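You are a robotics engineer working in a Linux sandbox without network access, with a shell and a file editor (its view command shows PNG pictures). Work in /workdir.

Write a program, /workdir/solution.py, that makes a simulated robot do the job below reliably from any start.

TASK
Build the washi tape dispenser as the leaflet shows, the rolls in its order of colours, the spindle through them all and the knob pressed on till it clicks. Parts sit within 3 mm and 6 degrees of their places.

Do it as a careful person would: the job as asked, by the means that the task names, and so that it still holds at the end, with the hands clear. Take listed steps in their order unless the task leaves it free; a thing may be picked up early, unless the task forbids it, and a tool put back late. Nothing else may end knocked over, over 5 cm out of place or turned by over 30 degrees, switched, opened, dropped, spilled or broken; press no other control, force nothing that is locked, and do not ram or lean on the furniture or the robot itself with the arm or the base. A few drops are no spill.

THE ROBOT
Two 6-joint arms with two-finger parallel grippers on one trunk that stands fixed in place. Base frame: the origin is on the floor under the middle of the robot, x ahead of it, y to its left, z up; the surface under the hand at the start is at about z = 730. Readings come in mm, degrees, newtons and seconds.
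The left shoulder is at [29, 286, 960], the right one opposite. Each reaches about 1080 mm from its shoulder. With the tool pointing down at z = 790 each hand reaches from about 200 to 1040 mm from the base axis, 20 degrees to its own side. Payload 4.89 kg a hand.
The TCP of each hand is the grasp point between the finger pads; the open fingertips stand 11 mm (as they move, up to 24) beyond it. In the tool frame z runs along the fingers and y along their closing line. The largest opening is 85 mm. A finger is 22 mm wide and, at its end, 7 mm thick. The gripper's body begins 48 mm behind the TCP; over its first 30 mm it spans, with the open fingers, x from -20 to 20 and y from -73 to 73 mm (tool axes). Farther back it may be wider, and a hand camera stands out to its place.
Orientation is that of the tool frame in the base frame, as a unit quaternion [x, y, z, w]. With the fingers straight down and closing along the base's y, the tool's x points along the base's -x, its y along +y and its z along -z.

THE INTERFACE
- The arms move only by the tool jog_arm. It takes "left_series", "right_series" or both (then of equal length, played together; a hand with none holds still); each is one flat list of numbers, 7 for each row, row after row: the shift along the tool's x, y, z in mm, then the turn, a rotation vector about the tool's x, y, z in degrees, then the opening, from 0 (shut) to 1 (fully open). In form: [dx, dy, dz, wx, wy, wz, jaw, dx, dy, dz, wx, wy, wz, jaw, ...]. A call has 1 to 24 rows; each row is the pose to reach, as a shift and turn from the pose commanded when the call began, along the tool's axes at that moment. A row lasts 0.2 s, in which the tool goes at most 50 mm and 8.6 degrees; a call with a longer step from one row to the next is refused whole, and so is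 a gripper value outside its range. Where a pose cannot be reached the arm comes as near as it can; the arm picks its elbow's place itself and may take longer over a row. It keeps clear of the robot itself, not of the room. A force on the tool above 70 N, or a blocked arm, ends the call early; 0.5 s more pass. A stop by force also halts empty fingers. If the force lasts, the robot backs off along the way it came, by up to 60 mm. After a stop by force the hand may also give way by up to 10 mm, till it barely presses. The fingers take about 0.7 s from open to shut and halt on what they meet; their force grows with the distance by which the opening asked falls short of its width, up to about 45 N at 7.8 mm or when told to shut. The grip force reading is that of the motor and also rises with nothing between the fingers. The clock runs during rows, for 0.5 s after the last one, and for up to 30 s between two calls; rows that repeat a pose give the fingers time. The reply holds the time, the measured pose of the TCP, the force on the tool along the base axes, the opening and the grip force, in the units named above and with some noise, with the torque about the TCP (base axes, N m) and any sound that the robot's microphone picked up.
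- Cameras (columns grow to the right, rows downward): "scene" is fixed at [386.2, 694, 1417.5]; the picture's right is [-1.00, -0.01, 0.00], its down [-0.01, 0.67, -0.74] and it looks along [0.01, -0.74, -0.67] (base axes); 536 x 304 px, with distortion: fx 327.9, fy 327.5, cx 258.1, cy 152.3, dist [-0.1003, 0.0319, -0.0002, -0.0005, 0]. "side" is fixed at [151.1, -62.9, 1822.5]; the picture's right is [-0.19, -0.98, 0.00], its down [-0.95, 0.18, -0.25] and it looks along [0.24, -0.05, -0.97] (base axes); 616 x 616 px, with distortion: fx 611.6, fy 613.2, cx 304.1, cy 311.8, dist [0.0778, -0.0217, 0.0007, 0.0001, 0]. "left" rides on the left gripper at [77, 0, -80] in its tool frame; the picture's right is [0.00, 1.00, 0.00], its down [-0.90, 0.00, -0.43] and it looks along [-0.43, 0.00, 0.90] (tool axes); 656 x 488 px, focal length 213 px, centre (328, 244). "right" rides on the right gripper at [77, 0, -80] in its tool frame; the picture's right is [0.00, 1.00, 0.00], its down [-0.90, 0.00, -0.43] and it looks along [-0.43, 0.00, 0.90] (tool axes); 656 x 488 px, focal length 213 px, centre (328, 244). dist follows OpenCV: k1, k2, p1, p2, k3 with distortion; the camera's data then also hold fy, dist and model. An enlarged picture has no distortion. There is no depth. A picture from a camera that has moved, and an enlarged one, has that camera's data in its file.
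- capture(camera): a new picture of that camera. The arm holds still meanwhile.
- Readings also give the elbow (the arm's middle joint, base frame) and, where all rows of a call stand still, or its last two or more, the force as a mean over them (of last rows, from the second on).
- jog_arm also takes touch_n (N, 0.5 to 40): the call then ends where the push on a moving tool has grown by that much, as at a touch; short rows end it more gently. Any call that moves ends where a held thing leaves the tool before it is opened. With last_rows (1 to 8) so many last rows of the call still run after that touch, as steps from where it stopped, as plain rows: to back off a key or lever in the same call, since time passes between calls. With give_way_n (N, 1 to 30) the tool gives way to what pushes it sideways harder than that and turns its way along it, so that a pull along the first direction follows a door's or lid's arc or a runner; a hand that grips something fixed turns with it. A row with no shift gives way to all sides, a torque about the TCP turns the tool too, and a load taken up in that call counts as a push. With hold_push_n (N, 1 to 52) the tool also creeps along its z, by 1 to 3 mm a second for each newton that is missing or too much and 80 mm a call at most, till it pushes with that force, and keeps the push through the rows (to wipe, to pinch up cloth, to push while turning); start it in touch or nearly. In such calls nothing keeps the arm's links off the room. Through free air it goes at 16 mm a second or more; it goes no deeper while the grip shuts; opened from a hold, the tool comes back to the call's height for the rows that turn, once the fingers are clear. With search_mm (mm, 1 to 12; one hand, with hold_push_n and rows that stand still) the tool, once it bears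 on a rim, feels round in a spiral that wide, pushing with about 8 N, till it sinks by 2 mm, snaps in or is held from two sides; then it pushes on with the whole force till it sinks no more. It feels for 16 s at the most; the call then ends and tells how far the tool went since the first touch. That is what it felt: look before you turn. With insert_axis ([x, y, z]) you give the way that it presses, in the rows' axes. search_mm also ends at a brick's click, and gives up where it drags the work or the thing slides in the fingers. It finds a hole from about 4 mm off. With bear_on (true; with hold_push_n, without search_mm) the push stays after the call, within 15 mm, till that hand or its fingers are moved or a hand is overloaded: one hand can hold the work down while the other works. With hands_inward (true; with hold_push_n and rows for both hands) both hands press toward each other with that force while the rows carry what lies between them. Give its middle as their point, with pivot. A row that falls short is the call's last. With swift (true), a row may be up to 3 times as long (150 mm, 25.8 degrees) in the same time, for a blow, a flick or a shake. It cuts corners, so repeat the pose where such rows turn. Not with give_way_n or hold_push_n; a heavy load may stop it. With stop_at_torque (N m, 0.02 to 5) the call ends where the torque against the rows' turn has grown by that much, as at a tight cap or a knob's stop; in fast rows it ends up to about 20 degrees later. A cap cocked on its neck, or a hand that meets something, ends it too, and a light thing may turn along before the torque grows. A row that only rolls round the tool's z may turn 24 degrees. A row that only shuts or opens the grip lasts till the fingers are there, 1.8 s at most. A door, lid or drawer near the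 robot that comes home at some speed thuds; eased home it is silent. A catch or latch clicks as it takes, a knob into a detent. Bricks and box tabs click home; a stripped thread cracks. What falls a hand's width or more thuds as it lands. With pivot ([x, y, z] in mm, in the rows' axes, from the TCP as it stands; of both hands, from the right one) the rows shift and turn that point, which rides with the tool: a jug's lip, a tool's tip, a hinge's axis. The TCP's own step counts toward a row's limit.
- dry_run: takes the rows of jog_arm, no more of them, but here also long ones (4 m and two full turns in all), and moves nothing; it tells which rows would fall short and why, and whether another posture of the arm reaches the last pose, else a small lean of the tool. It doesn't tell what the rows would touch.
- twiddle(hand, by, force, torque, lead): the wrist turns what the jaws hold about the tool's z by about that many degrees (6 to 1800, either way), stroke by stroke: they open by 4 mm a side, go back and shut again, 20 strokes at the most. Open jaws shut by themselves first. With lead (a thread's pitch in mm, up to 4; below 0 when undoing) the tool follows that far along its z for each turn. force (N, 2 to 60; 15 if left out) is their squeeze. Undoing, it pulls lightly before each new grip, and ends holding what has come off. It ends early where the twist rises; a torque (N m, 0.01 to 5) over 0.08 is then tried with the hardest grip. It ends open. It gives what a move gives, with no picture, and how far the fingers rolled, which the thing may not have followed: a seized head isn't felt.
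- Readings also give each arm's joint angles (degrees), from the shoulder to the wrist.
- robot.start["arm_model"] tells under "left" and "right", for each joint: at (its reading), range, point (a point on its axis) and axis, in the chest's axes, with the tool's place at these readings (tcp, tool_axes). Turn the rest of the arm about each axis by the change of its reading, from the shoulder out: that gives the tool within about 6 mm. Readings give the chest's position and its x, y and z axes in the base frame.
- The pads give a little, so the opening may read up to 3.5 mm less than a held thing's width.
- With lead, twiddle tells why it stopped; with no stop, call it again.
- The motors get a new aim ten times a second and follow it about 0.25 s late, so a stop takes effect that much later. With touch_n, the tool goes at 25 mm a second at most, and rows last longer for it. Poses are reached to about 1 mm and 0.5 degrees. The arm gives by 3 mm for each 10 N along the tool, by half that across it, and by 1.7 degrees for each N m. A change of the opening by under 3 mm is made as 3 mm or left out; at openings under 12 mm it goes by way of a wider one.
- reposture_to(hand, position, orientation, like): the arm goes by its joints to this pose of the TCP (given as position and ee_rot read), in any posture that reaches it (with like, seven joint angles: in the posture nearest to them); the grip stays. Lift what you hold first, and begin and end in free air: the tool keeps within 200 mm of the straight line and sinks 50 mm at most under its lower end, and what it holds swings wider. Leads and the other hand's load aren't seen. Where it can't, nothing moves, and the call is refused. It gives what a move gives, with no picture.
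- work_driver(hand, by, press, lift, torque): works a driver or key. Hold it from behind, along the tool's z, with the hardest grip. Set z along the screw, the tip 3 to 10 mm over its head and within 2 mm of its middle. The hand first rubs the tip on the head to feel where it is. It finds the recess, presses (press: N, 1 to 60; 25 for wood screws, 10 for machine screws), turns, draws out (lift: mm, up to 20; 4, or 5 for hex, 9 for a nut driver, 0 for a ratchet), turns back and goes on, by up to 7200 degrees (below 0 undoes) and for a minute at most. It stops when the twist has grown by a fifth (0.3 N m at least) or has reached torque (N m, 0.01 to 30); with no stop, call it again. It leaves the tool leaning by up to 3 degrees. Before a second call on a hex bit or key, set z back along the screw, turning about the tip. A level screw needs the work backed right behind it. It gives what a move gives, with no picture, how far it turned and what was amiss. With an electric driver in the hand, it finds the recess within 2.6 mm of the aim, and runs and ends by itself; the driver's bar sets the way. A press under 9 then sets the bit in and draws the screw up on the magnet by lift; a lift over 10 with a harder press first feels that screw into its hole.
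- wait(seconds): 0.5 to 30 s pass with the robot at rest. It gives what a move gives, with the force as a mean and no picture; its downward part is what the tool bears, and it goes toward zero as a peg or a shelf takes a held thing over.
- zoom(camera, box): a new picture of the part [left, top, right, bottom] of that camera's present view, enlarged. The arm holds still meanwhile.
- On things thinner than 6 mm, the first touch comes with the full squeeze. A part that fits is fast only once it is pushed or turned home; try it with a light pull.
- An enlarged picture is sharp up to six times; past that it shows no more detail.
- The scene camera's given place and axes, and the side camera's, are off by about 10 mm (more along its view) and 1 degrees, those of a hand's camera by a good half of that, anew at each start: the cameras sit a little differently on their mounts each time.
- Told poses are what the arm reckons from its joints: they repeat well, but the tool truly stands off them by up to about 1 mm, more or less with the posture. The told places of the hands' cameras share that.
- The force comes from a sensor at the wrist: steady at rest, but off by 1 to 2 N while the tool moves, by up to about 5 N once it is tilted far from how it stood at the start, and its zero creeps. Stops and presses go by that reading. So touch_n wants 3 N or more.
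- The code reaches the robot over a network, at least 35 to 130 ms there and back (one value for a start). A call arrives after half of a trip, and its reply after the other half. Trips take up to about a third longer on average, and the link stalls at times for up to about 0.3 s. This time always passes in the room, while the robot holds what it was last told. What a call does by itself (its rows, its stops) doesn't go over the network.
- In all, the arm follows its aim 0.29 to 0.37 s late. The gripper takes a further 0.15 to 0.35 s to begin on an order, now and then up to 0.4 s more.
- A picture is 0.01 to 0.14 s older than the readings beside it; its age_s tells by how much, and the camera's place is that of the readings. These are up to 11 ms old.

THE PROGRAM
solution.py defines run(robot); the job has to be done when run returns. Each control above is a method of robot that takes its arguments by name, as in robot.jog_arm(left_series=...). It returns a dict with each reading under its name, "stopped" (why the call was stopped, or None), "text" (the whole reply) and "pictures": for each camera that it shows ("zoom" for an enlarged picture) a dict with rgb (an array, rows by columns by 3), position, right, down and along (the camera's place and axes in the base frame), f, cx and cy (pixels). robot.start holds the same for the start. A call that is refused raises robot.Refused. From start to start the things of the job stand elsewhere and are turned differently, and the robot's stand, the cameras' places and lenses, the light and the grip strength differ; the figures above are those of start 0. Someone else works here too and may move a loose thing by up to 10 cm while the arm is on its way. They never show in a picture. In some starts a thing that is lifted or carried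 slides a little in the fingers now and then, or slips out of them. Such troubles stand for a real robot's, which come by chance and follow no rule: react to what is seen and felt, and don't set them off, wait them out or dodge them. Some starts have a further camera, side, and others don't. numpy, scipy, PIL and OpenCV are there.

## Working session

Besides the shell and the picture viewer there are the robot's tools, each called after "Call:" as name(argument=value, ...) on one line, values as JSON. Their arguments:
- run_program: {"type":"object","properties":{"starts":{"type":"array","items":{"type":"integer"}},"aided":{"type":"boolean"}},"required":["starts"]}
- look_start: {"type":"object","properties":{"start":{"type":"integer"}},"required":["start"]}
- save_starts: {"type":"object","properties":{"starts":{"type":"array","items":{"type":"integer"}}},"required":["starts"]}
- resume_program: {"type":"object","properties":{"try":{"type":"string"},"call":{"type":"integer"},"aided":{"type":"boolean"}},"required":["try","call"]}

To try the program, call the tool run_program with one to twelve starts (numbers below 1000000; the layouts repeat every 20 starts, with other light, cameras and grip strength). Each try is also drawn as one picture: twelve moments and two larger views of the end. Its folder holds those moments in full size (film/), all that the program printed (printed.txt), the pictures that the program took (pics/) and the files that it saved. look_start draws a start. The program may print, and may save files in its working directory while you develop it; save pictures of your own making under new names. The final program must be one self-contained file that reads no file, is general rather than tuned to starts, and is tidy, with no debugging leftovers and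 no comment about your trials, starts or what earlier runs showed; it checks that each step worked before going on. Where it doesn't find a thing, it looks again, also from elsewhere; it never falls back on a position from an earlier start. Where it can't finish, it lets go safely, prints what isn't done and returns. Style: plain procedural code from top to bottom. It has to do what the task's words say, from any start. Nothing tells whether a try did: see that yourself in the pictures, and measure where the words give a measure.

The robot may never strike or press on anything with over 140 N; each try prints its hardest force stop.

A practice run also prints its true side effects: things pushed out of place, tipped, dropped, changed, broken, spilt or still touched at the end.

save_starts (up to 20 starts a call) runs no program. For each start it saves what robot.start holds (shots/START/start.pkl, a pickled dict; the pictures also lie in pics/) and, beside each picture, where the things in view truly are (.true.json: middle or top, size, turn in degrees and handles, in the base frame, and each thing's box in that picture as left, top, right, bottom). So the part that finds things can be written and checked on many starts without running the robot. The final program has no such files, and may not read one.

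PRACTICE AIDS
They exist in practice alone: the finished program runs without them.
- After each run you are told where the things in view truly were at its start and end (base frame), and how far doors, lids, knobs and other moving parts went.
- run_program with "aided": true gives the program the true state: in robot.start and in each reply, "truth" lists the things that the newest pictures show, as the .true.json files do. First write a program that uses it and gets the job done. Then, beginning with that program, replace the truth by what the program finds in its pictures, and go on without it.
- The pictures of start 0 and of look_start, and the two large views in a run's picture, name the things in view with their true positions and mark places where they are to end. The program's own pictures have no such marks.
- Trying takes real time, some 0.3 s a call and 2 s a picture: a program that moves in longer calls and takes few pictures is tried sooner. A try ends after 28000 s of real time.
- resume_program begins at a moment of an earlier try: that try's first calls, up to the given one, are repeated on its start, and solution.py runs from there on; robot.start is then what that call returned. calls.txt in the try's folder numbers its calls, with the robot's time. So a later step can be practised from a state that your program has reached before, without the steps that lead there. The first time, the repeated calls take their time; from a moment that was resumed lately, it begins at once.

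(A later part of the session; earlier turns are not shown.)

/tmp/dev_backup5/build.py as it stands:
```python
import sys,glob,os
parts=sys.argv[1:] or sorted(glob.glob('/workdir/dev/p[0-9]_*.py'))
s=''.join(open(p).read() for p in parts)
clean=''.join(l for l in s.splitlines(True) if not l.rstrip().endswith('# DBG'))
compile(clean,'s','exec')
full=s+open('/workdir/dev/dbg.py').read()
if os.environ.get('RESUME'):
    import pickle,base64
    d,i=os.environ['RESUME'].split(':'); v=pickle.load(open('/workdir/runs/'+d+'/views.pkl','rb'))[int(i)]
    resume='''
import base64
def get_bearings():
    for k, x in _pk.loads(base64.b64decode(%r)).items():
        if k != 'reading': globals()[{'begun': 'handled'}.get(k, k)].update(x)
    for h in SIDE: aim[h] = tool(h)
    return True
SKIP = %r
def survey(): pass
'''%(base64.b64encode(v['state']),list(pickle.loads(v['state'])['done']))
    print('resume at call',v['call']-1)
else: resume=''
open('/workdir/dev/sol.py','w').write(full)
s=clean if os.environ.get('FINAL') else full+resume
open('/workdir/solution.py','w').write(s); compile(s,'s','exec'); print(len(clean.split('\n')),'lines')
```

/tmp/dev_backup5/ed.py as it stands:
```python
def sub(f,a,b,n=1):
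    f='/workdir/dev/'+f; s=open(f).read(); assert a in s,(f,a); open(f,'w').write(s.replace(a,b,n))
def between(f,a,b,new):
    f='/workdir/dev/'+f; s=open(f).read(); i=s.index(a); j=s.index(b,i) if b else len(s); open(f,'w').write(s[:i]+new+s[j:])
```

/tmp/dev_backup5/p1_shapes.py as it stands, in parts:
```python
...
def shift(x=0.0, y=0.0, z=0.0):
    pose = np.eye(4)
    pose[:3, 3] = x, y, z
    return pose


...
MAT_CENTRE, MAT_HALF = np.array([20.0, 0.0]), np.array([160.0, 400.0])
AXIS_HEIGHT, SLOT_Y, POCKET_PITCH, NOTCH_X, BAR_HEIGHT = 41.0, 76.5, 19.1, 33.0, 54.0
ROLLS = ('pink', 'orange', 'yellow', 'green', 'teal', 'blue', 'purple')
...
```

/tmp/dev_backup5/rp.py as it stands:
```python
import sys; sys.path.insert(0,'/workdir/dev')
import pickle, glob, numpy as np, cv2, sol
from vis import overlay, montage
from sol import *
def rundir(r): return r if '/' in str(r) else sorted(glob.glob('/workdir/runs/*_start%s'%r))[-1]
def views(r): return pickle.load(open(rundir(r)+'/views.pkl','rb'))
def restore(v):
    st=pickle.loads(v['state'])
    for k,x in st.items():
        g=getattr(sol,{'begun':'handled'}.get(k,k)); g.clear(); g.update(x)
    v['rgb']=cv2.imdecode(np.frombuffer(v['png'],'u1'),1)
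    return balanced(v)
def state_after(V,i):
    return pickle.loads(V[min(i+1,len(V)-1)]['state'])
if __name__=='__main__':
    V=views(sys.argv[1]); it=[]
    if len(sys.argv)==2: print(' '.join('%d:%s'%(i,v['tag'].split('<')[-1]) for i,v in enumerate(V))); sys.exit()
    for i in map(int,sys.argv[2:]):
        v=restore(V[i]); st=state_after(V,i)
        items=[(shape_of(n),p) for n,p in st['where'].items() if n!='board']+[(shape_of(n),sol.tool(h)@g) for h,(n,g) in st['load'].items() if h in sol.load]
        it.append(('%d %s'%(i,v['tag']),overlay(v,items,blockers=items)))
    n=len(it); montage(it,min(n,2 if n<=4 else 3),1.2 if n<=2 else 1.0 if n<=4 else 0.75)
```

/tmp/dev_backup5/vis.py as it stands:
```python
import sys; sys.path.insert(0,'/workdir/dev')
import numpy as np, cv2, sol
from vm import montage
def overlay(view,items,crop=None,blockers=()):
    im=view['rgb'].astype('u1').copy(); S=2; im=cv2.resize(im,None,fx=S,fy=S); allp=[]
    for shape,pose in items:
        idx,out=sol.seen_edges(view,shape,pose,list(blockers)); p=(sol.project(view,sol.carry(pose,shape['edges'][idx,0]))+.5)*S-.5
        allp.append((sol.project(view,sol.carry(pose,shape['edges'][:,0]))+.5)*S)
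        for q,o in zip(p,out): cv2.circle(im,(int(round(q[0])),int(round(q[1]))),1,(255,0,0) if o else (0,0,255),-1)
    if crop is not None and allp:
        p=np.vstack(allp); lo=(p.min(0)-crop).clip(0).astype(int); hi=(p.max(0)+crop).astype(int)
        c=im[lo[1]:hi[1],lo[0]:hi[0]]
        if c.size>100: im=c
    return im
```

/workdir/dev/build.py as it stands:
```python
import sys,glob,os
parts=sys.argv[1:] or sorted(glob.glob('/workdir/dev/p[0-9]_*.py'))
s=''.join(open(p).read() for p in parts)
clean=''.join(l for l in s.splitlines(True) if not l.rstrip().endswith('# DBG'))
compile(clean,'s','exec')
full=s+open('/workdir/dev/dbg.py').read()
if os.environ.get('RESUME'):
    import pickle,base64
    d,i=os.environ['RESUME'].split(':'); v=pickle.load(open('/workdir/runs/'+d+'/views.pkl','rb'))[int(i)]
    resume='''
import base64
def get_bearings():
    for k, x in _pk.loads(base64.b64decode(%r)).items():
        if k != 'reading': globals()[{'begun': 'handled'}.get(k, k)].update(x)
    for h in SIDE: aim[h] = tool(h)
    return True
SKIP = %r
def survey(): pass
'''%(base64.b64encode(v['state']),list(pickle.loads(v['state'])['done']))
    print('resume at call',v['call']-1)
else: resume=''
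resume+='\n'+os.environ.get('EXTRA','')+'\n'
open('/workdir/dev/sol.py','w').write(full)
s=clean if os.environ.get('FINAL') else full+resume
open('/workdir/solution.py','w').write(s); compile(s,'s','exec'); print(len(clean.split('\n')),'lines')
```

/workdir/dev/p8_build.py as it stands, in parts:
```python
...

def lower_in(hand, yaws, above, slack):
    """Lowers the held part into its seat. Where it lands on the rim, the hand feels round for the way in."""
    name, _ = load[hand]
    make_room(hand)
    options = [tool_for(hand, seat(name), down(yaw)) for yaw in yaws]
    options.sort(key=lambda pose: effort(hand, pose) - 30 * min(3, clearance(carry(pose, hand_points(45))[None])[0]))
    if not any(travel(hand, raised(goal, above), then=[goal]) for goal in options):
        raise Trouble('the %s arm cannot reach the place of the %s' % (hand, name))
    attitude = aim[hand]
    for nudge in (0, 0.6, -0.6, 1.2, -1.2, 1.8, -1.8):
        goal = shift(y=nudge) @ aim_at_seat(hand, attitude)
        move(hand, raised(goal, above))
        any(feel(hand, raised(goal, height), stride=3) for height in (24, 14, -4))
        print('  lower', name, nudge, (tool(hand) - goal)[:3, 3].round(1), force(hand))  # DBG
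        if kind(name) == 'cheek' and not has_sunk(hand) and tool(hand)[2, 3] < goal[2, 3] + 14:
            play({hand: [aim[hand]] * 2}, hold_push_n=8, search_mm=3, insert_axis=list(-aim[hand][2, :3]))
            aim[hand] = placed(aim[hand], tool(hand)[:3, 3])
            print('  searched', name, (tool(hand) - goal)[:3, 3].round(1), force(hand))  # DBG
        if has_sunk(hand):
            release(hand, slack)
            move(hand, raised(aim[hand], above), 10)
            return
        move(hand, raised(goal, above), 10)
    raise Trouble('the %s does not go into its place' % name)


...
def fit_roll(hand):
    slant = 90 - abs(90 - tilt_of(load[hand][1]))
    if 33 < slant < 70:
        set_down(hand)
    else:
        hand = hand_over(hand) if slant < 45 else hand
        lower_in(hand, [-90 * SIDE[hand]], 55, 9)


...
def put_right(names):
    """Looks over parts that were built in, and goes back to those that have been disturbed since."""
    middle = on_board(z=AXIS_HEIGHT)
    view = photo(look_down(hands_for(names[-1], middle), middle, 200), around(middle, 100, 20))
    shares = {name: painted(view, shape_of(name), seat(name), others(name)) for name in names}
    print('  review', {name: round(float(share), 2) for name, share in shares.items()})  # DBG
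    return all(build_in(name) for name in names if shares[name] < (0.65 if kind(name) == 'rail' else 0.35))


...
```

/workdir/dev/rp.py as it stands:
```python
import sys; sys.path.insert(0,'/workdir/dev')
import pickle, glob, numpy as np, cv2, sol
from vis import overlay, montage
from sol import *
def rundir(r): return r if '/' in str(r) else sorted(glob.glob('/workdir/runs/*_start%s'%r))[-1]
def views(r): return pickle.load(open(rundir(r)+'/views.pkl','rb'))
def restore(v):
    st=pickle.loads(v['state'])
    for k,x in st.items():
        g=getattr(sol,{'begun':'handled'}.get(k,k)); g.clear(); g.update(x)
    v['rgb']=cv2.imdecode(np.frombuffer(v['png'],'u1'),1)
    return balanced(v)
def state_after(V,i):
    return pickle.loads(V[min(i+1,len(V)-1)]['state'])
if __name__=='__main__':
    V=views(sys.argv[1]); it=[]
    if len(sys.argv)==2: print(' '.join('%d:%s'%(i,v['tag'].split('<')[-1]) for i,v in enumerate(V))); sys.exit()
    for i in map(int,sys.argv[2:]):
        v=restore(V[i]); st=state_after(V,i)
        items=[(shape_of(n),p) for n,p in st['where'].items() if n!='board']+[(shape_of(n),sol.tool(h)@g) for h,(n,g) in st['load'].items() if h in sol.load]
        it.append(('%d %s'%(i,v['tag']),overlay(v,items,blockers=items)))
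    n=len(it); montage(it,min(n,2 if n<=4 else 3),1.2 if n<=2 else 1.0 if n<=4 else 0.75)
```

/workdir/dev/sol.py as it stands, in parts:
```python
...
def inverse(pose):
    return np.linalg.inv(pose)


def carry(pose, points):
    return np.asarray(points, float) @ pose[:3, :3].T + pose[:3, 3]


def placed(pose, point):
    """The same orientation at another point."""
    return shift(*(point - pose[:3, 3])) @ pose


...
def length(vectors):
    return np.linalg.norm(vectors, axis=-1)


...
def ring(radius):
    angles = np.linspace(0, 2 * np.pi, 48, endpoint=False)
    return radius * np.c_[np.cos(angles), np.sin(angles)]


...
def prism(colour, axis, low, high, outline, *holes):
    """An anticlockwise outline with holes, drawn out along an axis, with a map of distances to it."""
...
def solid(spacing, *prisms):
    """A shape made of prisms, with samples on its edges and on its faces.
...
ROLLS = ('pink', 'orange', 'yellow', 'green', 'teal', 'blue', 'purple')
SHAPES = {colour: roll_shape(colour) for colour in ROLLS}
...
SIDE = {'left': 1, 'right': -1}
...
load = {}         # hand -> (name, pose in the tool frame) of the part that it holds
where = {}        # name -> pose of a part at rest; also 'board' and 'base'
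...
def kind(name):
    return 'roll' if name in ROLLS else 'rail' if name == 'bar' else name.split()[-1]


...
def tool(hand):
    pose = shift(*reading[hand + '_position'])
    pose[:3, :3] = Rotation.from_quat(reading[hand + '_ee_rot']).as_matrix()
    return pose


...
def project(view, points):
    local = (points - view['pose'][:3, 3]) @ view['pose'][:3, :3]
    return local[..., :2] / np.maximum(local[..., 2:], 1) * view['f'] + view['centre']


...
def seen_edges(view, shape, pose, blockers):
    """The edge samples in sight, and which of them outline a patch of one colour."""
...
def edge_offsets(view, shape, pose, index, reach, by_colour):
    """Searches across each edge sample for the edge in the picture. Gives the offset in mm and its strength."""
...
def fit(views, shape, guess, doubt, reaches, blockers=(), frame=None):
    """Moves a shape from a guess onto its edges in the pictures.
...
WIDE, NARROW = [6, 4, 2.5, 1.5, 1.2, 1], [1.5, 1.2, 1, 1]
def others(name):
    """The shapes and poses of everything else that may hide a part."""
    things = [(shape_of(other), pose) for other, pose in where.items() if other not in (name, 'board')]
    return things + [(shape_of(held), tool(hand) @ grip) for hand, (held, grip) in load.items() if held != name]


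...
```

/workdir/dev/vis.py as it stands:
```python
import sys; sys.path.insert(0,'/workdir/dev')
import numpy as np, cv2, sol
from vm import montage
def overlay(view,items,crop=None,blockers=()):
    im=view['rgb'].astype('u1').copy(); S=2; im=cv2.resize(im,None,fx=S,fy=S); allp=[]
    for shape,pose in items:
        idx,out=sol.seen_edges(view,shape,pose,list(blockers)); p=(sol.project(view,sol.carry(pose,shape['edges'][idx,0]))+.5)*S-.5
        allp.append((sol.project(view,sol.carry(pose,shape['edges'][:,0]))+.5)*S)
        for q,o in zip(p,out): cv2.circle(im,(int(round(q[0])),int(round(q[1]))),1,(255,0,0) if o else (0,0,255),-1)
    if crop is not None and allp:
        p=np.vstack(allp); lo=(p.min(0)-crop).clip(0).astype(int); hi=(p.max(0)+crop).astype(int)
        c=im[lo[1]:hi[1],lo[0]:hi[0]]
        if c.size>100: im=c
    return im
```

```bash
cd /workdir; cat > /tmp/t3.py <<'E'
import sys; sys.path.insert(0,'/workdir/dev')
from rp import *
import collections
def shape(c,R,w,r1,r2): return solid(2.5, prism(c, 'z', -w, w, ring(R), ring(r1)), prism('wood', 'z', -w, w, ring(r1), ring(r2)))
res=collections.defaultdict(list)
for run in (30,31,32,39):
    V=views(run)
    for i,v in enumerate(V):
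        if v['tag'] not in ('close_look<take','check_load<aim_at_seat'): continue
        st=state_after(V,i); v=restore(v)
        if 'take' in v['tag']:
            names=[n for n,g in st['load'].values() if n in ROLLS]
            if not names or abs(where[names[0]][2,2])<0.998: continue
            name=names[0]; pose=placed(np.eye(4),np.r_[where[name][:2,3],745.5]); 
            pose=fit([v],SHAPES[name],pose,[2,2,0,0,0,0],NARROW,others(name),np.eye(4)); key='flat'
        else:
            name,g=load[v['hand']]
            if name not in ROLLS: continue
            pose=fit([v],SHAPES[name],tool(v['hand'])@g,[4,1,4,1,6,1],WIDE,others(name),tool(v['hand'])); key='held'
        sh=SHAPES[name]; idx,outl=seen_edges(v,sh,pose,others(name))
        f,s,n,sc=edge_offsets(v,sh,pose,idx,1.2,False)
        P=sh['edges'][idx,0]; r=length(P[:,:2]); near=np.sign(P[:,2])*np.sign(carry(inverse(pose),v['pose'][:3,3])[2])
        rim=np.abs(P[:,2])>7.4
        # radial component
        pix=project(v,carry(pose,P)); rad=project(v,carry(pose,P+np.c_[P[:,:2]/r[:,None],0*r]))-pix; ax=project(v,carry(pose,P+[0,0,1]*np.sign(P[:,2:])))-pix
        a=(rad*n).sum(1)/sc; b=(ax*n).sum(1)/sc
        mv=[((project(v,carry(pose,P+e))-pix)*n).sum(1)/sc for e in np.eye(3)]
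        cols=[a*(r>20),a*(r<20)*(r>16),a*(r<16)]
        if key=='flat': A=np.c_[(*cols,mv[2]*(near>0)*rim,mv[0],mv[1])]
        else: A=np.c_[(*cols,b*rim,mv[0],mv[1])]
        w=s*(s>0.3)
        for k in range(5):
            x=np.linalg.lstsq(np.r_[A*w[:,None],0.05*np.eye(6)],np.r_[f*w,np.zeros(6)],rcond=None)[0]; w=s*(s>0.3)/(1+((f-A@x)/0.3)**2)
        res[key].append(x[:4])
for k,x in res.items(): print(k,len(x),np.median(x,0).round(2),np.std(x,0).round(2))
E
python3 /tmp/t3.py; python3 -c "
import json;d=json.load(open('/workdir/shots/0/pics/000_side.true.json'));print(str(d)[:1500])"
```

```text
held 48 [-0.04 -0.03 -0.13  0.12] [0.05 0.03 0.04 0.07]
flat 21 [ 0.08  0.11 -0.05 -0.12] [0.04 0.04 0.03 0.05]
{'time_s': 0.0, 'things': [{'name': 'white cheek', 'centre': [370.0, 100.0, 766.0], 'size': [8.0, 88.0, 57.0], 'yaw': 0.0, 'tilt': 0, 'foot_top_z': [738.0, 795.0], 'box': [161, 351, 216, 369]}, {'name': 'white cheek', 'centre': [290.0, 100.0, 766.0], 'size': [8.0, 88.0, 57.0], 'yaw': 0.0, 'tilt': 0, 'foot_top_z': [738.0, 795.0], 'box': [168, 397, 224, 414]}, {'name': 'pink washi roll', 'centre': [222.0, -333.0, 745.0], 'size': [43.0, 43.0, 15.0], 'yaw': 62.0, 'tilt': 22, 'foot_top_z': [727.0, 763.0], 'box': [436, 384, 463, 411]}, {'name': 'orange washi roll', 'centre': [330.0, -347.0, 745.0], 'size': [43.0, 43.0, 15.0], 'yaw': -132.0, 'tilt': 0, 'foot_top_z': [738.0, 753.0], 'box': [428, 323, 454, 349]}, {'name': 'yellow washi roll', 'centre': [267.0, -491.0, 745.0], 'size': [43.0, 43.0, 15.0], 'yaw': 124.0, 'tilt': 0, 'foot_top_z': [738.0, 753.0], 'box': [516, 343, 544, 368]}, {'name': 'green washi roll', 'centre': [408.0, -489.0, 745.0], 'size': [43.0, 43.0, 15.0], 'yaw': 144.0, 'tilt': 0, 'foot_top_z': [738.0, 753.0], 'box': [493, 268, 520, 293]}, {'name':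 'teal washi roll', 'centre': [522.0, -363.0, 745.0], 'size': [43.0, 43.0, 15.0], 'yaw': -1.0, 'tilt': 0, 'foot_top_z': [738.0, 753.0], 'box': [412, 224, 436, 248]}, {'name': 'blue washi roll', 'centre': [398.0, -284.0, 745.0], 'size': [43.0, 43.0, 15.0], 'yaw': 2.0, 'tilt': 0, 'foot_top_z': [738.0, 753.0], 'box': [385, 294, 410, 319]}, {'name': 'purple washi roll', 'centre': [238.0, -405.0, 745.0], 'size': [43.0, 43.0, 1
```

```bash
cd /workdir; grep -B3 -A12 "did not get hold" runs/020_start29/trace.txt | cut -c1-160; echo; grep -B3 -A4 "did not get hold" runs/020_start35/trace.txt | cut -c1-160; grep -h -B2 -A3 "no longer" runs/020_*/trace.txt | cut -c1-120
```

```text
  seated? blue [ 0.2  0.2 -2.4] [ 1.2 -0.1 -0. ]
  confirm purple 0.92 [ 397.  -367.3  745.8] tilt 0  t524 v59 c338
  hover purple 0.81 [ 397.  -367.3  745.8] tilt 0  t527 v60 c341
534 s: the fingers did not get hold of the purple
  confirm purple 0.82 [ 422.5 -320.7  745.7] tilt 0  t536 v61 c349
  seated? purple [  58.3 -242.2  -33.7] [-89.9   0.1   0. ]
  hover purple 0.82 [ 422.5 -320.7  745.8] tilt 0  t541 v62 c352
  took purple right 41.1 [ 0.1  0.1  0.1  0.  -0.  -0.3] tilt 0
   >> call 357 ['stopped in row 4 (right hand): the held thing left the tool; the commanded pose is now the measured one']
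550 s: the purple slipped out of the fingers
  confirm purple 0.93 [ 422.2 -320.   745.8] tilt 0  t551 v63 c360
  seated? purple [  58.  -241.5  -33.6] [-90.   -0.3   0. ]
  hover purple 0.85 [ 422.2 -319.9  745.5] tilt 0  t554 v64 c363
  took purple right 41.1 [ 0.3  0.3 -0.3  0.  -0.1  0.2] tilt 0
  held purple 0.81 [-0.1 -0.4 -0. ] [-0.3 -0.1 17.5] [ 0.3 -0.  16.2]
  meet [-1.4 -0.4  0.8] [ 0.7  0.4 -0. ]

  seated? orange [ 0.3 -0.1 -1.6] [ 0.7  1.7 -0. ]
  confirm yellow 0.89 [ 260.6 -470.5  745.8] tilt 0  t266 v34 c180
  hover yellow 0.96 [ 260.8 -470.5  746.2] tilt 0  t269 v35 c183
278 s: the fingers did not get hold of the yellow
  confirm yellow 0.86 [ 317.2 -437.7  745.5] tilt 0  t280 v36 c192
  seated? yellow [ -48.1 -337.6  -33.7] [-90.    0.3   0. ]
  hover yellow 0.84 [ 317.2 -437.9  745.6] tilt 0  t284 v37 c195
  took yellow right 42.2 [-0.5  0.4  0.2  0.2  0.   0. ] tilt 15
  confirm teal 0.97 [ 385.1 -447.7  746.3] tilt 2  t391 v47 c258
  hover teal 0.17 [ 385.1 -447.8  746.2] tilt 1  t394 v48 c261
394 s: the teal is no longer where it was
  confirm teal 0.00 [ 385.7 -447.4  746.2] tilt 1  t396 v49 c264
  confirm teal 0.97 [ 469.8 -497.6  745.7] tilt 0  t402 v51 c270
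  hover teal 0.92 [ 469.8 -497.5  745.1] tilt 0  t405 v52 c273
--
  confirm green 0.89 [ 609.4 -311.9  745.9] tilt 0  t341 v43 c224
  hover green 0.00 [ 609.4 -311.9  745.9] tilt 0  t344 v44 c227
344 s: the green is no longer where it was
  confirm green 0.00 [ 609.5 -312.1  745.9] tilt 0  t347 v45 c230
  confirm green 0.90 [ 610.5 -236.9  746. ] tilt 0  t353 v47 c236
  hover green 0.86 [ 610.4 -236.8  745.6] tilt 0  t356 v48 c239
--
  confirm teal 0.95 [ 661.5 -285.3  745.8] tilt 0  t398 v47 c263
  hover teal 0.00 [ 661.5 -285.2  745.9] tilt 0  t400 v48 c266
400 s: the teal is no longer where it was
  confirm teal 0.00 [ 661.3 -285.4  745.9] tilt 0  t403 v49 c269
  confirm teal 0.90 [ 568.6 -300.9  746.5] tilt 1  t408 v51 c275
  hover teal 0.92 [ 568.6 -300.8  746. ] tilt 0  t411 v52 c278
```

```bash
cd /workdir/dev; cat > /tmp/x.py <<'E'
from ed import *
sub('p1_shapes.py','41.0, 76.5, 19.1,','41.0, 76.5, 19.2,')
sub('p8_build.py','def lower_in(hand, yaws, above, slack):','def lower_in(hand, yaws, above, slack, aside=0.0):')
sub('p8_build.py','goal = shift(y=nudge) @ aim_at_seat','goal = shift(y=aside + nudge) @ aim_at_seat')
sub('p8_build.py','[-90 * SIDE[hand]], 55, 9)','[-90 * SIDE[hand]], 55, 9, aside=-0.45 * SIDE[hand])')
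sub('p8_build.py',"(0.65 if kind(name) == 'rail' else 0.35)","(0.6 if kind(name) == 'rail' else 0.3)")
E
PYTHONPATH=. python3 /tmp/x.py; cd ..; EXTRA="FAULTS={'cheek':.3,'roll':.06,'spindle':.25,'knob':.2,'rail':.25}; SEED=2" python3 dev/build.py
```

```text
1605 lines
```

Call:
run_program(starts=[2,4,9,10,11,1,13,3], aided=true)

```text
start 2: the program ran to its end; ended at 840 s after 570 calls; force stops 0; side effects: none; picture: runs/021_start2/film.png
truly, at the start (base frame, mm): white cheek middle [520.0, 250.0, 766.0], turned 0.0 degrees; white cheek middle [440.0, 250.0, 766.0], turned 0.0 degrees; pink washi roll middle [404.0, -18.0, 745.0], turned 49.0 degrees; orange washi roll middle [626.0, -362.0, 745.0], turned -39.0 degrees; yellow washi roll middle [541.0, -180.0, 745.0], turned -130.0 degrees; green washi roll middle [537.0, -115.0, 745.0], turned 2.0 degrees; teal washi roll middle [572.0, -286.0, 745.0], turned -99.0 degrees; blue washi roll middle [662.0, -104.0, 745.0], turned 2.0 degrees; purple washi roll middle [364.0, -160.0, 743.0], turned -151.0 degrees; wooden spindle middle [645.0, 34.0, 756.0], turned -88.0 degrees; gold front bar middle [544.0, 443.0, 739.0], turned 177.0 degrees; wooden back rail middle [669.0, 368.0, 748.0], turned -96.0 degrees; red end knob middle [395.0, 354.0, 746.0], turned 23.0 degrees; red ribbon reel middle [650.0, -470.0, 739.0], turned -90.0 degrees; dispenser base middle [515.0, 30.0, 752.0], turned -90.0 degrees; green project board middle [535.0, 30.0, 738.0], turned -90.0 degrees
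truly, at the end (base frame, mm): white cheek middle [515.0, -46.0, 774.0], turned 90.0 degrees; white cheek middle [515.0, 107.0, 774.0], turned 90.0 degrees; pink washi roll middle [515.0, 89.0, 779.0], turned 0.0 degrees; orange washi roll middle [515.0, 70.0, 779.0], turned 0.0 degrees; yellow washi roll middle [515.0, 50.0, 779.0], turned 180.0 degrees; green washi roll middle [515.0, 30.0, 779.0], turned 0.0 degrees; teal washi roll middle [515.0, 11.0, 779.0], turned 180.0 degrees; blue washi roll middle [515.0, -8.0, 779.0], turned 0.0 degrees; purple washi roll middle [515.0, -27.0, 779.0], turned 180.0 degrees; wooden spindle middle [515.0, 27.0, 779.0], turned 180.0 degrees; gold front bar middle [544.0, 443.0, 739.0], turned 177.0 degrees; wooden back rail middle [548.0, 30.0, 792.0], turned -90.0 degrees; red end knob middle [515.0, 119.0, 779.0], turned 0.0 degrees; shut purple tin middle [650.0, 530.0, 740.0], turned -78.0 degrees; red ribbon reel middle [650.0, -470.0, 739.0], turned -90.0 degrees; white ribbon reel middle [702.0, -532.0, 739.0], turned -90.0 degrees
DROP right cheek [519.6, 249.7, 807.2] c89
145 s: the left arm was stopped
DROP blue [603.1, -109.5, 831.6] c308
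472 s: the blue slipped out of the fingers
DROP spindle [644.8, -32.3, 778.6] c401
610 s: the right arm was stopped
759 s: no hand can get at the bar
761 s: no hand can get at the bar
763 s: no hand can get at the bar
764 s: no hand can get at the bar
823 s: no hand can get at the bar
826 s: no hand can get at the bar
828 s: no hand can get at the bar
830 s: no hand can get at the bar
832 s: no hand can get at the bar
834 s: no hand can get at the bar
835 s: no hand can get at the bar
837 s: no hand can get at the bar
Not done: bar
end 840.1

start 4: the program ran to its end; ended at 928 s after 622 calls; force stops 0; side effects: none; picture: runs/021_start4/film.png
truly, at the start (base frame, mm): white cheek middle [470.0, 200.0, 766.0], turned 0.0 degrees; white cheek middle [390.0, 200.0, 766.0], turned 0.0 degrees; pink washi roll middle [351.0, -391.0, 745.0], turned 80.0 degrees; orange washi roll middle [483.0, -185.0, 745.0], turned 97.0 degrees; yellow washi roll middle [382.0, -214.0, 745.0], turned 41.0 degrees; green washi roll middle [611.0, -186.0, 745.0], turned -13.0 degrees; teal washi roll middle [315.0, 32.0, 743.0], turned -17.0 degrees; blue washi roll middle [574.0, -360.0, 745.0], turned -158.0 degrees; purple washi roll middle [314.0, -317.0, 743.0], turned -40.0 degrees; wooden spindle middle [595.0, -16.0, 756.0], turned -49.0 degrees; gold front bar middle [524.0, 219.0, 744.0], turned 95.0 degrees; wooden back rail middle [577.0, 347.0, 746.0], turned 93.0 degrees; red end knob middle [595.0, 149.0, 746.0], turned 174.0 degrees; shut purple tin middle [600.0, 480.0, 740.0], turned -78.0 degrees; shut green tin middle [707.0, 475.0, 740.0], turned -85.0 degrees; dispenser leaflet middle [791.0, -20.0, 863.0], turned -94.0 degrees
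truly, at the end (base frame, mm): white cheek middle [465.0, -96.0, 774.0], turned 90.0 degrees; white cheek middle [465.0, 56.0, 774.0], turned 90.0 degrees; pink washi roll middle [464.0, 37.0, 779.0], turned 0.0 degrees; orange washi roll middle [464.0, 19.0, 779.0], turned 0.0 degrees; yellow washi roll middle [464.0, 0.0, 779.0], turned 0.0 degrees; green washi roll middle [464.0, -20.0, 779.0], turned 0.0 degrees; teal washi roll middle [465.0, -39.0, 779.0], turned 0.0 degrees; blue washi roll middle [465.0, -59.0, 779.0], turned -180.0 degrees; purple washi roll middle [465.0, -78.0, 779.0], turned 0.0 degrees; wooden spindle middle [465.0, -24.0, 779.0], turned 180.0 degrees; gold front bar middle [432.0, -22.0, 792.0], turned 90.0 degrees; wooden back rail middle [498.0, -21.0, 792.0], turned 90.0 degrees; red end knob middle [465.0, 68.0, 779.0], turned 180.0 degrees; shut purple tin middle [600.0, 480.0, 740.0], turned -78.0 degrees; red ribbon reel middle [600.0, -520.0, 739.0], turned -90.0 degrees; blue ribbon reel middle [695.0, -515.0, 739.0], turned -90.0 degrees
DROP left cheek [424.3, 134.5, 842.1] c62
112 s: the left cheek slipped out of the fingers
DROP right cheek [464.9, -96.0, 882.2] c101
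168 s: the right cheek slipped out of the fingers
DROP orange [480.1, -182.7, 830.6] c159
248 s: the orange slipped out of the fingers
DROP teal [310.7, 31.7, 820.1] c288
437 s: the teal slipped out of the fingers
DROP spindle [464.6, -268.9, 815.8] c421
635 s: the spindle slipped out of the fingers
DROP knob [464.0, 111.3, 793.6] c477
726 s: the knob slipped out of the fingers
855 s: the bar is no longer where it was
DROP bar [523.4, 219.9, 785.4] c576
872 s: the bar slipped out of the fingers
877 s: the bar is no longer where it was
The dispenser is built.
end 928.3

start 9: the program ran to its end; ended at 780 s after 541 calls; force stops 0; side effects: none; picture: runs/021_start9/film.png
truly, at the start (base frame, mm): white cheek middle [370.0, 200.0, 766.0], turned 0.0 degrees; white cheek middle [290.0, 200.0, 766.0], turned 0.0 degrees; pink washi roll middle [340.0, -266.0, 745.0], turned -122.0 degrees; orange washi roll middle [456.0, -181.0, 745.0], turned -78.0 degrees; yellow washi roll middle [231.0, -249.0, 745.0], turned 94.0 degrees; green washi roll middle [300.0, -381.0, 745.0], turned 161.0 degrees; teal washi roll middle [241.0, -142.0, 745.0], turned -60.0 degrees; blue washi roll middle [430.0, -258.0, 745.0], turned 68.0 degrees; purple washi roll middle [397.0, -368.0, 745.0], turned 113.0 degrees; wooden spindle middle [495.0, -16.0, 756.0], turned -84.0 degrees; gold front bar middle [287.0, 302.0, 744.0], turned 175.0 degrees; wooden back rail middle [505.0, 225.0, 751.0], turned -90.0 degrees; red end knob middle [274.0, 110.0, 746.0], turned -124.0 degrees; dispenser leaflet middle [678.0, -34.0, 863.0], turned -93.0 degrees; dispenser base middle [365.0, -20.0, 752.0], turned -90.0 degrees; green project board middle [385.0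, -20.0, 738.0], turned -90.0 degrees
truly, at the end (base frame, mm): white cheek middle [365.0, -96.0, 774.0], turned 90.0 degrees; white cheek middle [365.0, 57.0, 774.0], turned 90.0 degrees; pink washi roll middle [365.0, 38.0, 779.0], turned 180.0 degrees; orange washi roll middle [365.0, 19.0, 779.0], turned -180.0 degrees; yellow washi roll middle [365.0, 0.0, 779.0], turned 0.0 degrees; green washi roll middle [365.0, -20.0, 779.0], turned 180.0 degrees; teal washi roll middle [365.0, -39.0, 779.0], turned 180.0 degrees; blue washi roll middle [365.0, -58.0, 779.0], turned 0.0 degrees; purple washi roll middle [365.0, -77.0, 779.0], turned 180.0 degrees; wooden spindle middle [365.0, -23.0, 779.0], turned 0.0 degrees; gold front bar middle [332.0, -19.0, 792.0], turned 90.0 degrees; wooden back rail middle [398.0, -19.0, 792.0], turned -90.0 degrees; red end knob middle [365.0, 69.0, 779.0], turned 180.0 degrees; shut purple tin middle [500.0, 480.0, 740.0], turned -78.0 degrees; red ribbon reel middle [500.0, -520.0, 739.0], turned -90.0 degrees; blue ribbon reel middle [595.0, -515.0, 739.0], turned -90.0 degrees
DROP left cheek [290.3, 199.8, 819.9] c60
105 s: the left cheek slipped out of the fingers
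DROP right cheek [370.1, 200.5, 856.0] c98
150 s: the right cheek slipped out of the fingers
DROP bar [302.3, 226.1, 853.6] c513
745 s: the bar slipped out of the fingers
The dispenser is built.
end 779.8

start 10: the program ran to its end; ended at 756 s after 520 calls; force stops 0; side effects: none; picture: runs/021_start10/film.png
truly, at the start (base frame, mm): white cheek middle [370.0, 250.0, 766.0], turned 0.0 degrees; white cheek middle [290.0, 250.0, 766.0], turned 0.0 degrees; pink washi roll middle [219.0, -230.0, 744.0], turned 98.0 degrees; orange washi roll middle [509.0, -311.0, 745.0], turned 81.0 degrees; yellow washi roll middle [239.0, -360.0, 745.0], turned 58.0 degrees; green washi roll middle [370.0, -320.0, 745.0], turned -17.0 degrees; teal washi roll middle [522.0, -113.0, 745.0], turned -24.0 degrees; blue washi roll middle [459.0, -157.0, 745.0], turned -94.0 degrees; purple washi roll middle [366.0, -240.0, 745.0], turned 77.0 degrees; wooden spindle middle [495.0, 34.0, 756.0], turned -85.0 degrees; gold front bar middle [455.0, 275.0, 751.0], turned -90.0 degrees; wooden back rail middle [334.0, 417.0, 744.0], turned 63.0 degrees; red end knob middle [450.0, 414.0, 746.0], turned 18.0 degrees; dispenser leaflet middle [700.0, 54.0, 863.0], turned -83.0 degrees; shut green tin middle [607.0, 525.0, 740.0], turned -85.0 degrees; shut purple tin middle [500.0, 530.0, 740.0], turned -78.0 degrees
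truly, at the end (base frame, mm): white cheek middle [364.0, -46.0, 774.0], turned 90.0 degrees; white cheek middle [365.0, 106.0, 774.0], turned 90.0 degrees; pink washi roll middle [365.0, 88.0, 779.0], turned 0.0 degrees; orange washi roll middle [365.0, 69.0, 779.0], turned 0.0 degrees; yellow washi roll middle [365.0, 50.0, 779.0], turned 0.0 degrees; green washi roll middle [365.0, 30.0, 779.0], turned 0.0 degrees; teal washi roll middle [365.0, 11.0, 779.0], turned 0.0 degrees; blue washi roll middle [365.0, -9.0, 779.0], turned 180.0 degrees; purple washi roll middle [365.0, -29.0, 779.0], turned 0.0 degrees; wooden spindle middle [365.0, 26.0, 779.0], turned 11.0 degrees; gold front bar middle [331.0, 28.0, 796.0], turned -90.0 degrees; wooden back rail middle [398.0, 31.0, 792.0], turned -91.0 degrees; red end knob middle [366.0, 118.0, 779.0], turned 0.0 degrees; shut purple tin middle [500.0, 530.0, 740.0], turned -78.0 degrees; red ribbon reel middle [500.0, -470.0, 739.0], turned -90.0 degrees; blue ribbon reel middle [595.0, -465.0, 739.0], turned -90.0 degrees
DROP right cheek [365.9, 44.7, 882.3] c85
136 s: the right cheek slipped out of the fingers
DROP bar [453.2, 276.2, 777.2] c503
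736 s: the left arm was stopped
The dispenser is built.
end 756.2

start 11: the program ran to its end; ended at 769 s after 527 calls; force stops 0; side effects: none; picture: runs/021_start11/film.png
truly, at the start (base frame, mm): white cheek middle [470.0, 150.0, 766.0], turned 0.0 degrees; white cheek middle [390.0, 150.0, 766.0], turned 0.0 degrees; pink washi roll middle [530.0, -286.0, 745.0], turned 51.0 degrees; orange washi roll middle [350.0, -483.0, 742.0], turned 27.0 degrees; yellow washi roll middle [345.0, -221.0, 745.0], turned 119.0 degrees; green washi roll middle [320.0, -395.0, 744.0], turned 159.0 degrees; teal washi roll middle [500.0, -469.0, 745.0], turned 57.0 degrees; blue washi roll middle [624.0, -395.0, 745.0], turned -70.0 degrees; purple washi roll middle [314.0, -131.0, 743.0], turned -25.0 degrees; wooden spindle middle [595.0, -66.0, 756.0], turned -82.0 degrees; gold front bar middle [319.0, 111.0, 743.0], turned -68.0 degrees; wooden back rail middle [530.0, 309.0, 744.0], turned -36.0 degrees; red end knob middle [507.0, 171.0, 746.0], turned 9.0 degrees; dispenser leaflet middle [805.0, -117.0, 863.0], turned -100.0 degrees; dispenser base middle [465.0, -70.0, 752.0], turned -90.0 degrees; green project board middle [485.0, -70.0, 738.0], turned -90.0 degrees
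truly, at the end (base frame, mm): white cheek middle [465.0, -146.0, 774.0], turned 90.0 degrees; white cheek middle [465.0, 6.0, 774.0], turned 90.0 degrees; pink washi roll middle [465.0, -12.0, 779.0], turned 0.0 degrees; orange washi roll middle [465.0, -31.0, 779.0], turned -180.0 degrees; yellow washi roll middle [465.0, -50.0, 779.0], turned 0.0 degrees; green washi roll middle [465.0, -70.0, 779.0], turned -180.0 degrees; teal washi roll middle [465.0, -89.0, 779.0], turned 0.0 degrees; blue washi roll middle [465.0, -108.0, 779.0], turned 0.0 degrees; purple washi roll middle [465.0, -128.0, 779.0], turned 0.0 degrees; wooden spindle middle [465.0, -74.0, 779.0], turned -180.0 degrees; gold front bar middle [431.0, -69.0, 792.0], turned -90.0 degrees; wooden back rail middle [498.0, -69.0, 792.0], turned -90.0 degrees; red end knob middle [465.0, 18.0, 779.0], turned 0.0 degrees; shut purple tin middle [600.0, 430.0, 740.0], turned -78.0 degrees; red ribbon reel middle [600.0, -570.0, 739.0], turned -90.0 degrees; blue ribbon reel middle [695.0, -565.0, 739.0], turned -90.0 degrees
DROP left cheek [390.5, 149.4, 807.1] c60
103 s: the left arm was stopped
DROP yellow [465.7, -221.0, 831.3] c189
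284 s: the yellow slipped out of the fingers
The dispenser is built.
end 769.3

start 1: the program ran to its end; ended at 885 s after 580 calls; force stops 0; side effects: none; picture: runs/021_start1/film.png
truly, at the start (base frame, mm): white cheek middle [820.0, 250.0, 766.0], turned 0.0 degrees; white cheek middle [740.0, 250.0, 766.0], turned 0.0 degrees; pink washi roll middle [710.0, 56.0, 745.0], turned 5.0 degrees; orange washi roll middle [666.0, -325.0, 743.0], turned 116.0 degrees; yellow washi roll middle [870.0, -363.0, 745.0], turned 102.0 degrees; green washi roll middle [726.0, -19.0, 745.0], turned 15.0 degrees; teal washi roll middle [763.0, -121.0, 745.0], turned 131.0 degrees; blue washi roll middle [668.0, -134.0, 744.0], turned -9.0 degrees; purple washi roll middle [893.0, -288.0, 745.0], turned -7.0 degrees; wooden spindle middle [945.0, 34.0, 756.0], turned -86.0 degrees; gold front bar middle [938.0, 229.0, 751.0], turned 125.0 degrees; wooden back rail middle [773.0, 417.0, 744.0], turned -98.0 degrees; red end knob middle [681.0, 126.0, 746.0], turned 161.0 degrees
truly, at the end (base frame, mm): white cheek middle [815.0, -46.0, 774.0], turned 90.0 degrees; white cheek middle [815.0, 107.0, 774.0], turned 90.0 degrees; pink washi roll middle [815.0, 89.0, 779.0], turned 0.0 degrees; orange washi roll middle [815.0, 69.0, 779.0], turned -180.0 degrees; yellow washi roll middle [815.0, 49.0, 779.0], turned -180.0 degrees; green washi roll middle [815.0, 30.0, 779.0], turned 0.0 degrees; teal washi roll middle [815.0, 11.0, 779.0], turned -180.0 degrees; blue washi roll middle [815.0, -8.0, 779.0], turned 0.0 degrees; purple washi roll middle [815.0, -28.0, 779.0], turned 0.0 degrees; wooden spindle middle [815.0, 27.0, 779.0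], turned 0.0 degrees; gold front bar middle [782.0, 31.0, 792.0], turned 90.0 degrees; wooden back rail middle [848.0, 31.0, 792.0], turned 90.0 degrees; red end knob middle [815.0, 119.0, 779.0], turned -180.0 degrees; shut purple tin middle [950.0, 530.0, 740.0], turned -78.0 degrees; red ribbon reel middle [950.0, -470.0, 739.0], turned -90.0 degrees; white ribbon reel middle [1002.0, -532.0, 739.0], turned -90.0 degrees
DROP left cheek [739.6, 250.6, 809.7] c65
113 s: the left arm was stopped
DROP right cheek [819.0, 250.0, 882.7] c92
149 s: the right cheek slipped out of the fingers
DROP knob [666.5, 126.5, 778.7] c475
732 s: the knob slipped out of the fingers
733 s: the left arm was stopped on its way
DROP rail [809.1, 222.8, 853.5] c527
808 s: the rail slipped out of the fingers
The dispenser is built.
end 885.1

start 13: the program ran to its end; ended at 829 s after 561 calls; force stops 0; side effects: none; picture: runs/021_start13/film.png
truly, at the start (base frame, mm): white cheek middle [720.0, 150.0, 766.0], turned 0.0 degrees; white cheek middle [640.0, 150.0, 766.0], turned 0.0 degrees; pink washi roll middle [813.0, -360.0, 745.0], turned 78.0 degrees; orange washi roll middle [733.0, -358.0, 745.0], turned 115.0 degrees; yellow washi roll middle [623.0, -128.0, 745.0], turned 155.0 degrees; green washi roll middle [812.0, -453.0, 745.0], turned -151.0 degrees; teal washi roll middle [657.0, -244.0, 745.0], turned 63.0 degrees; blue washi roll middle [722.0, -426.0, 745.0], turned -1.0 degrees; purple washi roll middle [874.0, -374.0, 745.0], turned -93.0 degrees; wooden spindle middle [845.0, -66.0, 756.0], turned -84.0 degrees; gold front bar middle [805.0, 175.0, 751.0], turned -90.0 degrees; wooden back rail middle [873.0, 243.0, 750.0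], turned 63.0 degrees; red end knob middle [635.0, 342.0, 743.0], turned 175.0 degrees; shut purple tin middle [850.0, 430.0, 740.0], turned -78.0 degrees; dispenser base middle [715.0, -70.0, 752.0], turned -90.0 degrees; green project board middle [735.0, -70.0, 738.0], turned -90.0 degrees
truly, at the end (base frame, mm): white cheek middle [715.0, -147.0, 774.0], turned 90.0 degrees; white cheek middle [715.0, 6.0, 774.0], turned 90.0 degrees; pink washi roll middle [715.0, -13.0, 779.0], turned 0.0 degrees; orange washi roll middle [715.0, -31.0, 779.0], turned 180.0 degrees; yellow washi roll middle [715.0, -51.0, 779.0], turned 180.0 degrees; green washi roll middle [715.0, -71.0, 779.0], turned 180.0 degrees; teal washi roll middle [715.0, -90.0, 779.0], turned 0.0 degrees; blue washi roll middle [715.0, -109.0, 779.0], turned 0.0 degrees; purple washi roll middle [715.0, -128.0, 779.0], turned -180.0 degrees; wooden spindle middle [715.0, -73.0, 779.0], turned 179.0 degrees; gold front bar middle [682.0, -71.0, 792.0], turned -90.0 degrees; wooden back rail middle [748.0, -71.0, 792.0], turned 90.0 degrees; red end knob middle [715.0, 19.0, 779.0], turned 180.0 degrees; shut purple tin middle [850.0, 430.0, 740.0], turned -78.0 degrees; red ribbon reel middle [850.0, -570.0, 739.0], turned -90.0 degrees; white ribbon reel middle [902.0, -632.0, 739.0], turned -90.0 degrees
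DROP left cheek [639.4, 149.3, 809.5] c61
109 s: the left arm was stopped
DROP right cheek [714.4, -146.2, 882.9] c89
164 s: the right cheek slipped out of the fingers
DROP bar [734.1, 35.0, 853.5] c533
793 s: the bar slipped out of the fingers
The dispenser is built.
end 828.7

start 3: the program ran to its end; ended at 1063 s after 718 calls; force stops 0; side effects: none; picture: runs/021_start3/film.png
truly, at the start (base frame, mm): white cheek middle [370.0, 50.0, 766.0], turned 0.0 degrees; white cheek middle [290.0, 50.0, 766.0], turned 0.0 degrees; pink washi roll middle [232.0, -513.0, 745.0], turned -144.0 degrees; orange washi roll middle [229.0, -31.0, 745.0], turned 47.0 degrees; yellow washi roll middle [522.0, -324.0, 745.0], turned 173.0 degrees; green washi roll middle [308.0, -358.0, 745.0], turned -166.0 degrees; teal washi roll middle [318.0, -581.0, 743.0], turned -13.0 degrees; blue washi roll middle [425.0, -496.0, 745.0], turned 99.0 degrees; purple washi roll middle [255.0, -228.0, 745.0], turned -125.0 degrees; wooden spindle middle [495.0, -166.0, 756.0], turned -87.0 degrees; gold front bar middle [343.0, 224.0, 744.0], turned -19.0 degrees; wooden back rail middle [517.0, 161.0, 744.0], turned 110.0 degrees; red end knob middle [241.0, -109.0, 746.0], turned 92.0 degrees; red ribbon reel middle [500.0, -670.0, 739.0], turned -90.0 degrees; blue ribbon reel middle [595.0, -665.0, 739.0], turned -90.0 degrees; white ribbon reel middle [552.0, -732.0, 739.0], turned -90.0 degrees
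truly, at the end (base frame, mm): white cheek middle [365.0, -246.0, 774.0], turned -90.0 degrees; white cheek middle [366.0, -93.0, 774.0], turned 89.0 degrees; pink washi roll middle [366.0, -112.0, 779.0], turned -180.0 degrees; orange washi roll middle [366.0, -131.0, 779.0], turned 0.0 degrees; yellow washi roll middle [366.0, -150.0, 779.0], turned -180.0 degrees; green washi roll middle [366.0, -170.0, 779.0], turned -180.0 degrees; teal washi roll middle [366.0, -189.0, 779.0], turned 0.0 degrees; blue washi roll middle [366.0, -208.0, 779.0], turned 180.0 degrees; purple washi roll middle [366.0, -227.0, 779.0], turned -180.0 degrees; wooden spindle middle [366.0, -173.0, 779.0], turned 178.0 degrees; gold front bar middle [333.0, -115.0, 787.0], turned -89.0 degrees; wooden back rail middle [399.0, -169.0, 792.0], turned -90.0 degrees; red end knob middle [366.0, -81.0, 779.0], turned 180.0 degrees; shut purple tin middle [500.0, 330.0, 740.0], turned -78.0 degrees; red ribbon reel middle [500.0, -670.0, 739.0], turned -90.0 degrees; blue ribbon reel middle [595.0, -665.0, 739.0], turned -90.0 degrees
 [370.6, 51.2, 810.2] c110
174 s: the left arm was stopped
194 s: the right cheek slipped out of the fingers
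DROP teal [425.3, -299.3, 848.2] c365
538 s: the teal slipped out of the fingers
DROP purple [259.5, -225.7, 774.8] c456
674 s: the right arm was stopped
676 s: the purple slipped out of the fingers
DROP knob [236.9, -95.2, 786.9] c550
816 s: the knob slipped out of the fingers
DROP bar [333.3, -165.9, 852.6] c629
931 s: the bar slipped out of the fingers
950 s: the fingers did not get hold of the bar
972 s: the fingers did not get hold of the bar
981 s: no hand can get at the bar
1034 s: no hand can get at the bar
1038 s: no hand can get at the bar
1042 s: no hand can get at the bar
1044 s: no hand can get at the bar
1048 s: no hand can get at the bar
1051 s: no hand can get at the bar
1054 s: no hand can get at the bar
1058 s: no hand can get at the bar
Not done: bar
end 1063.3
```

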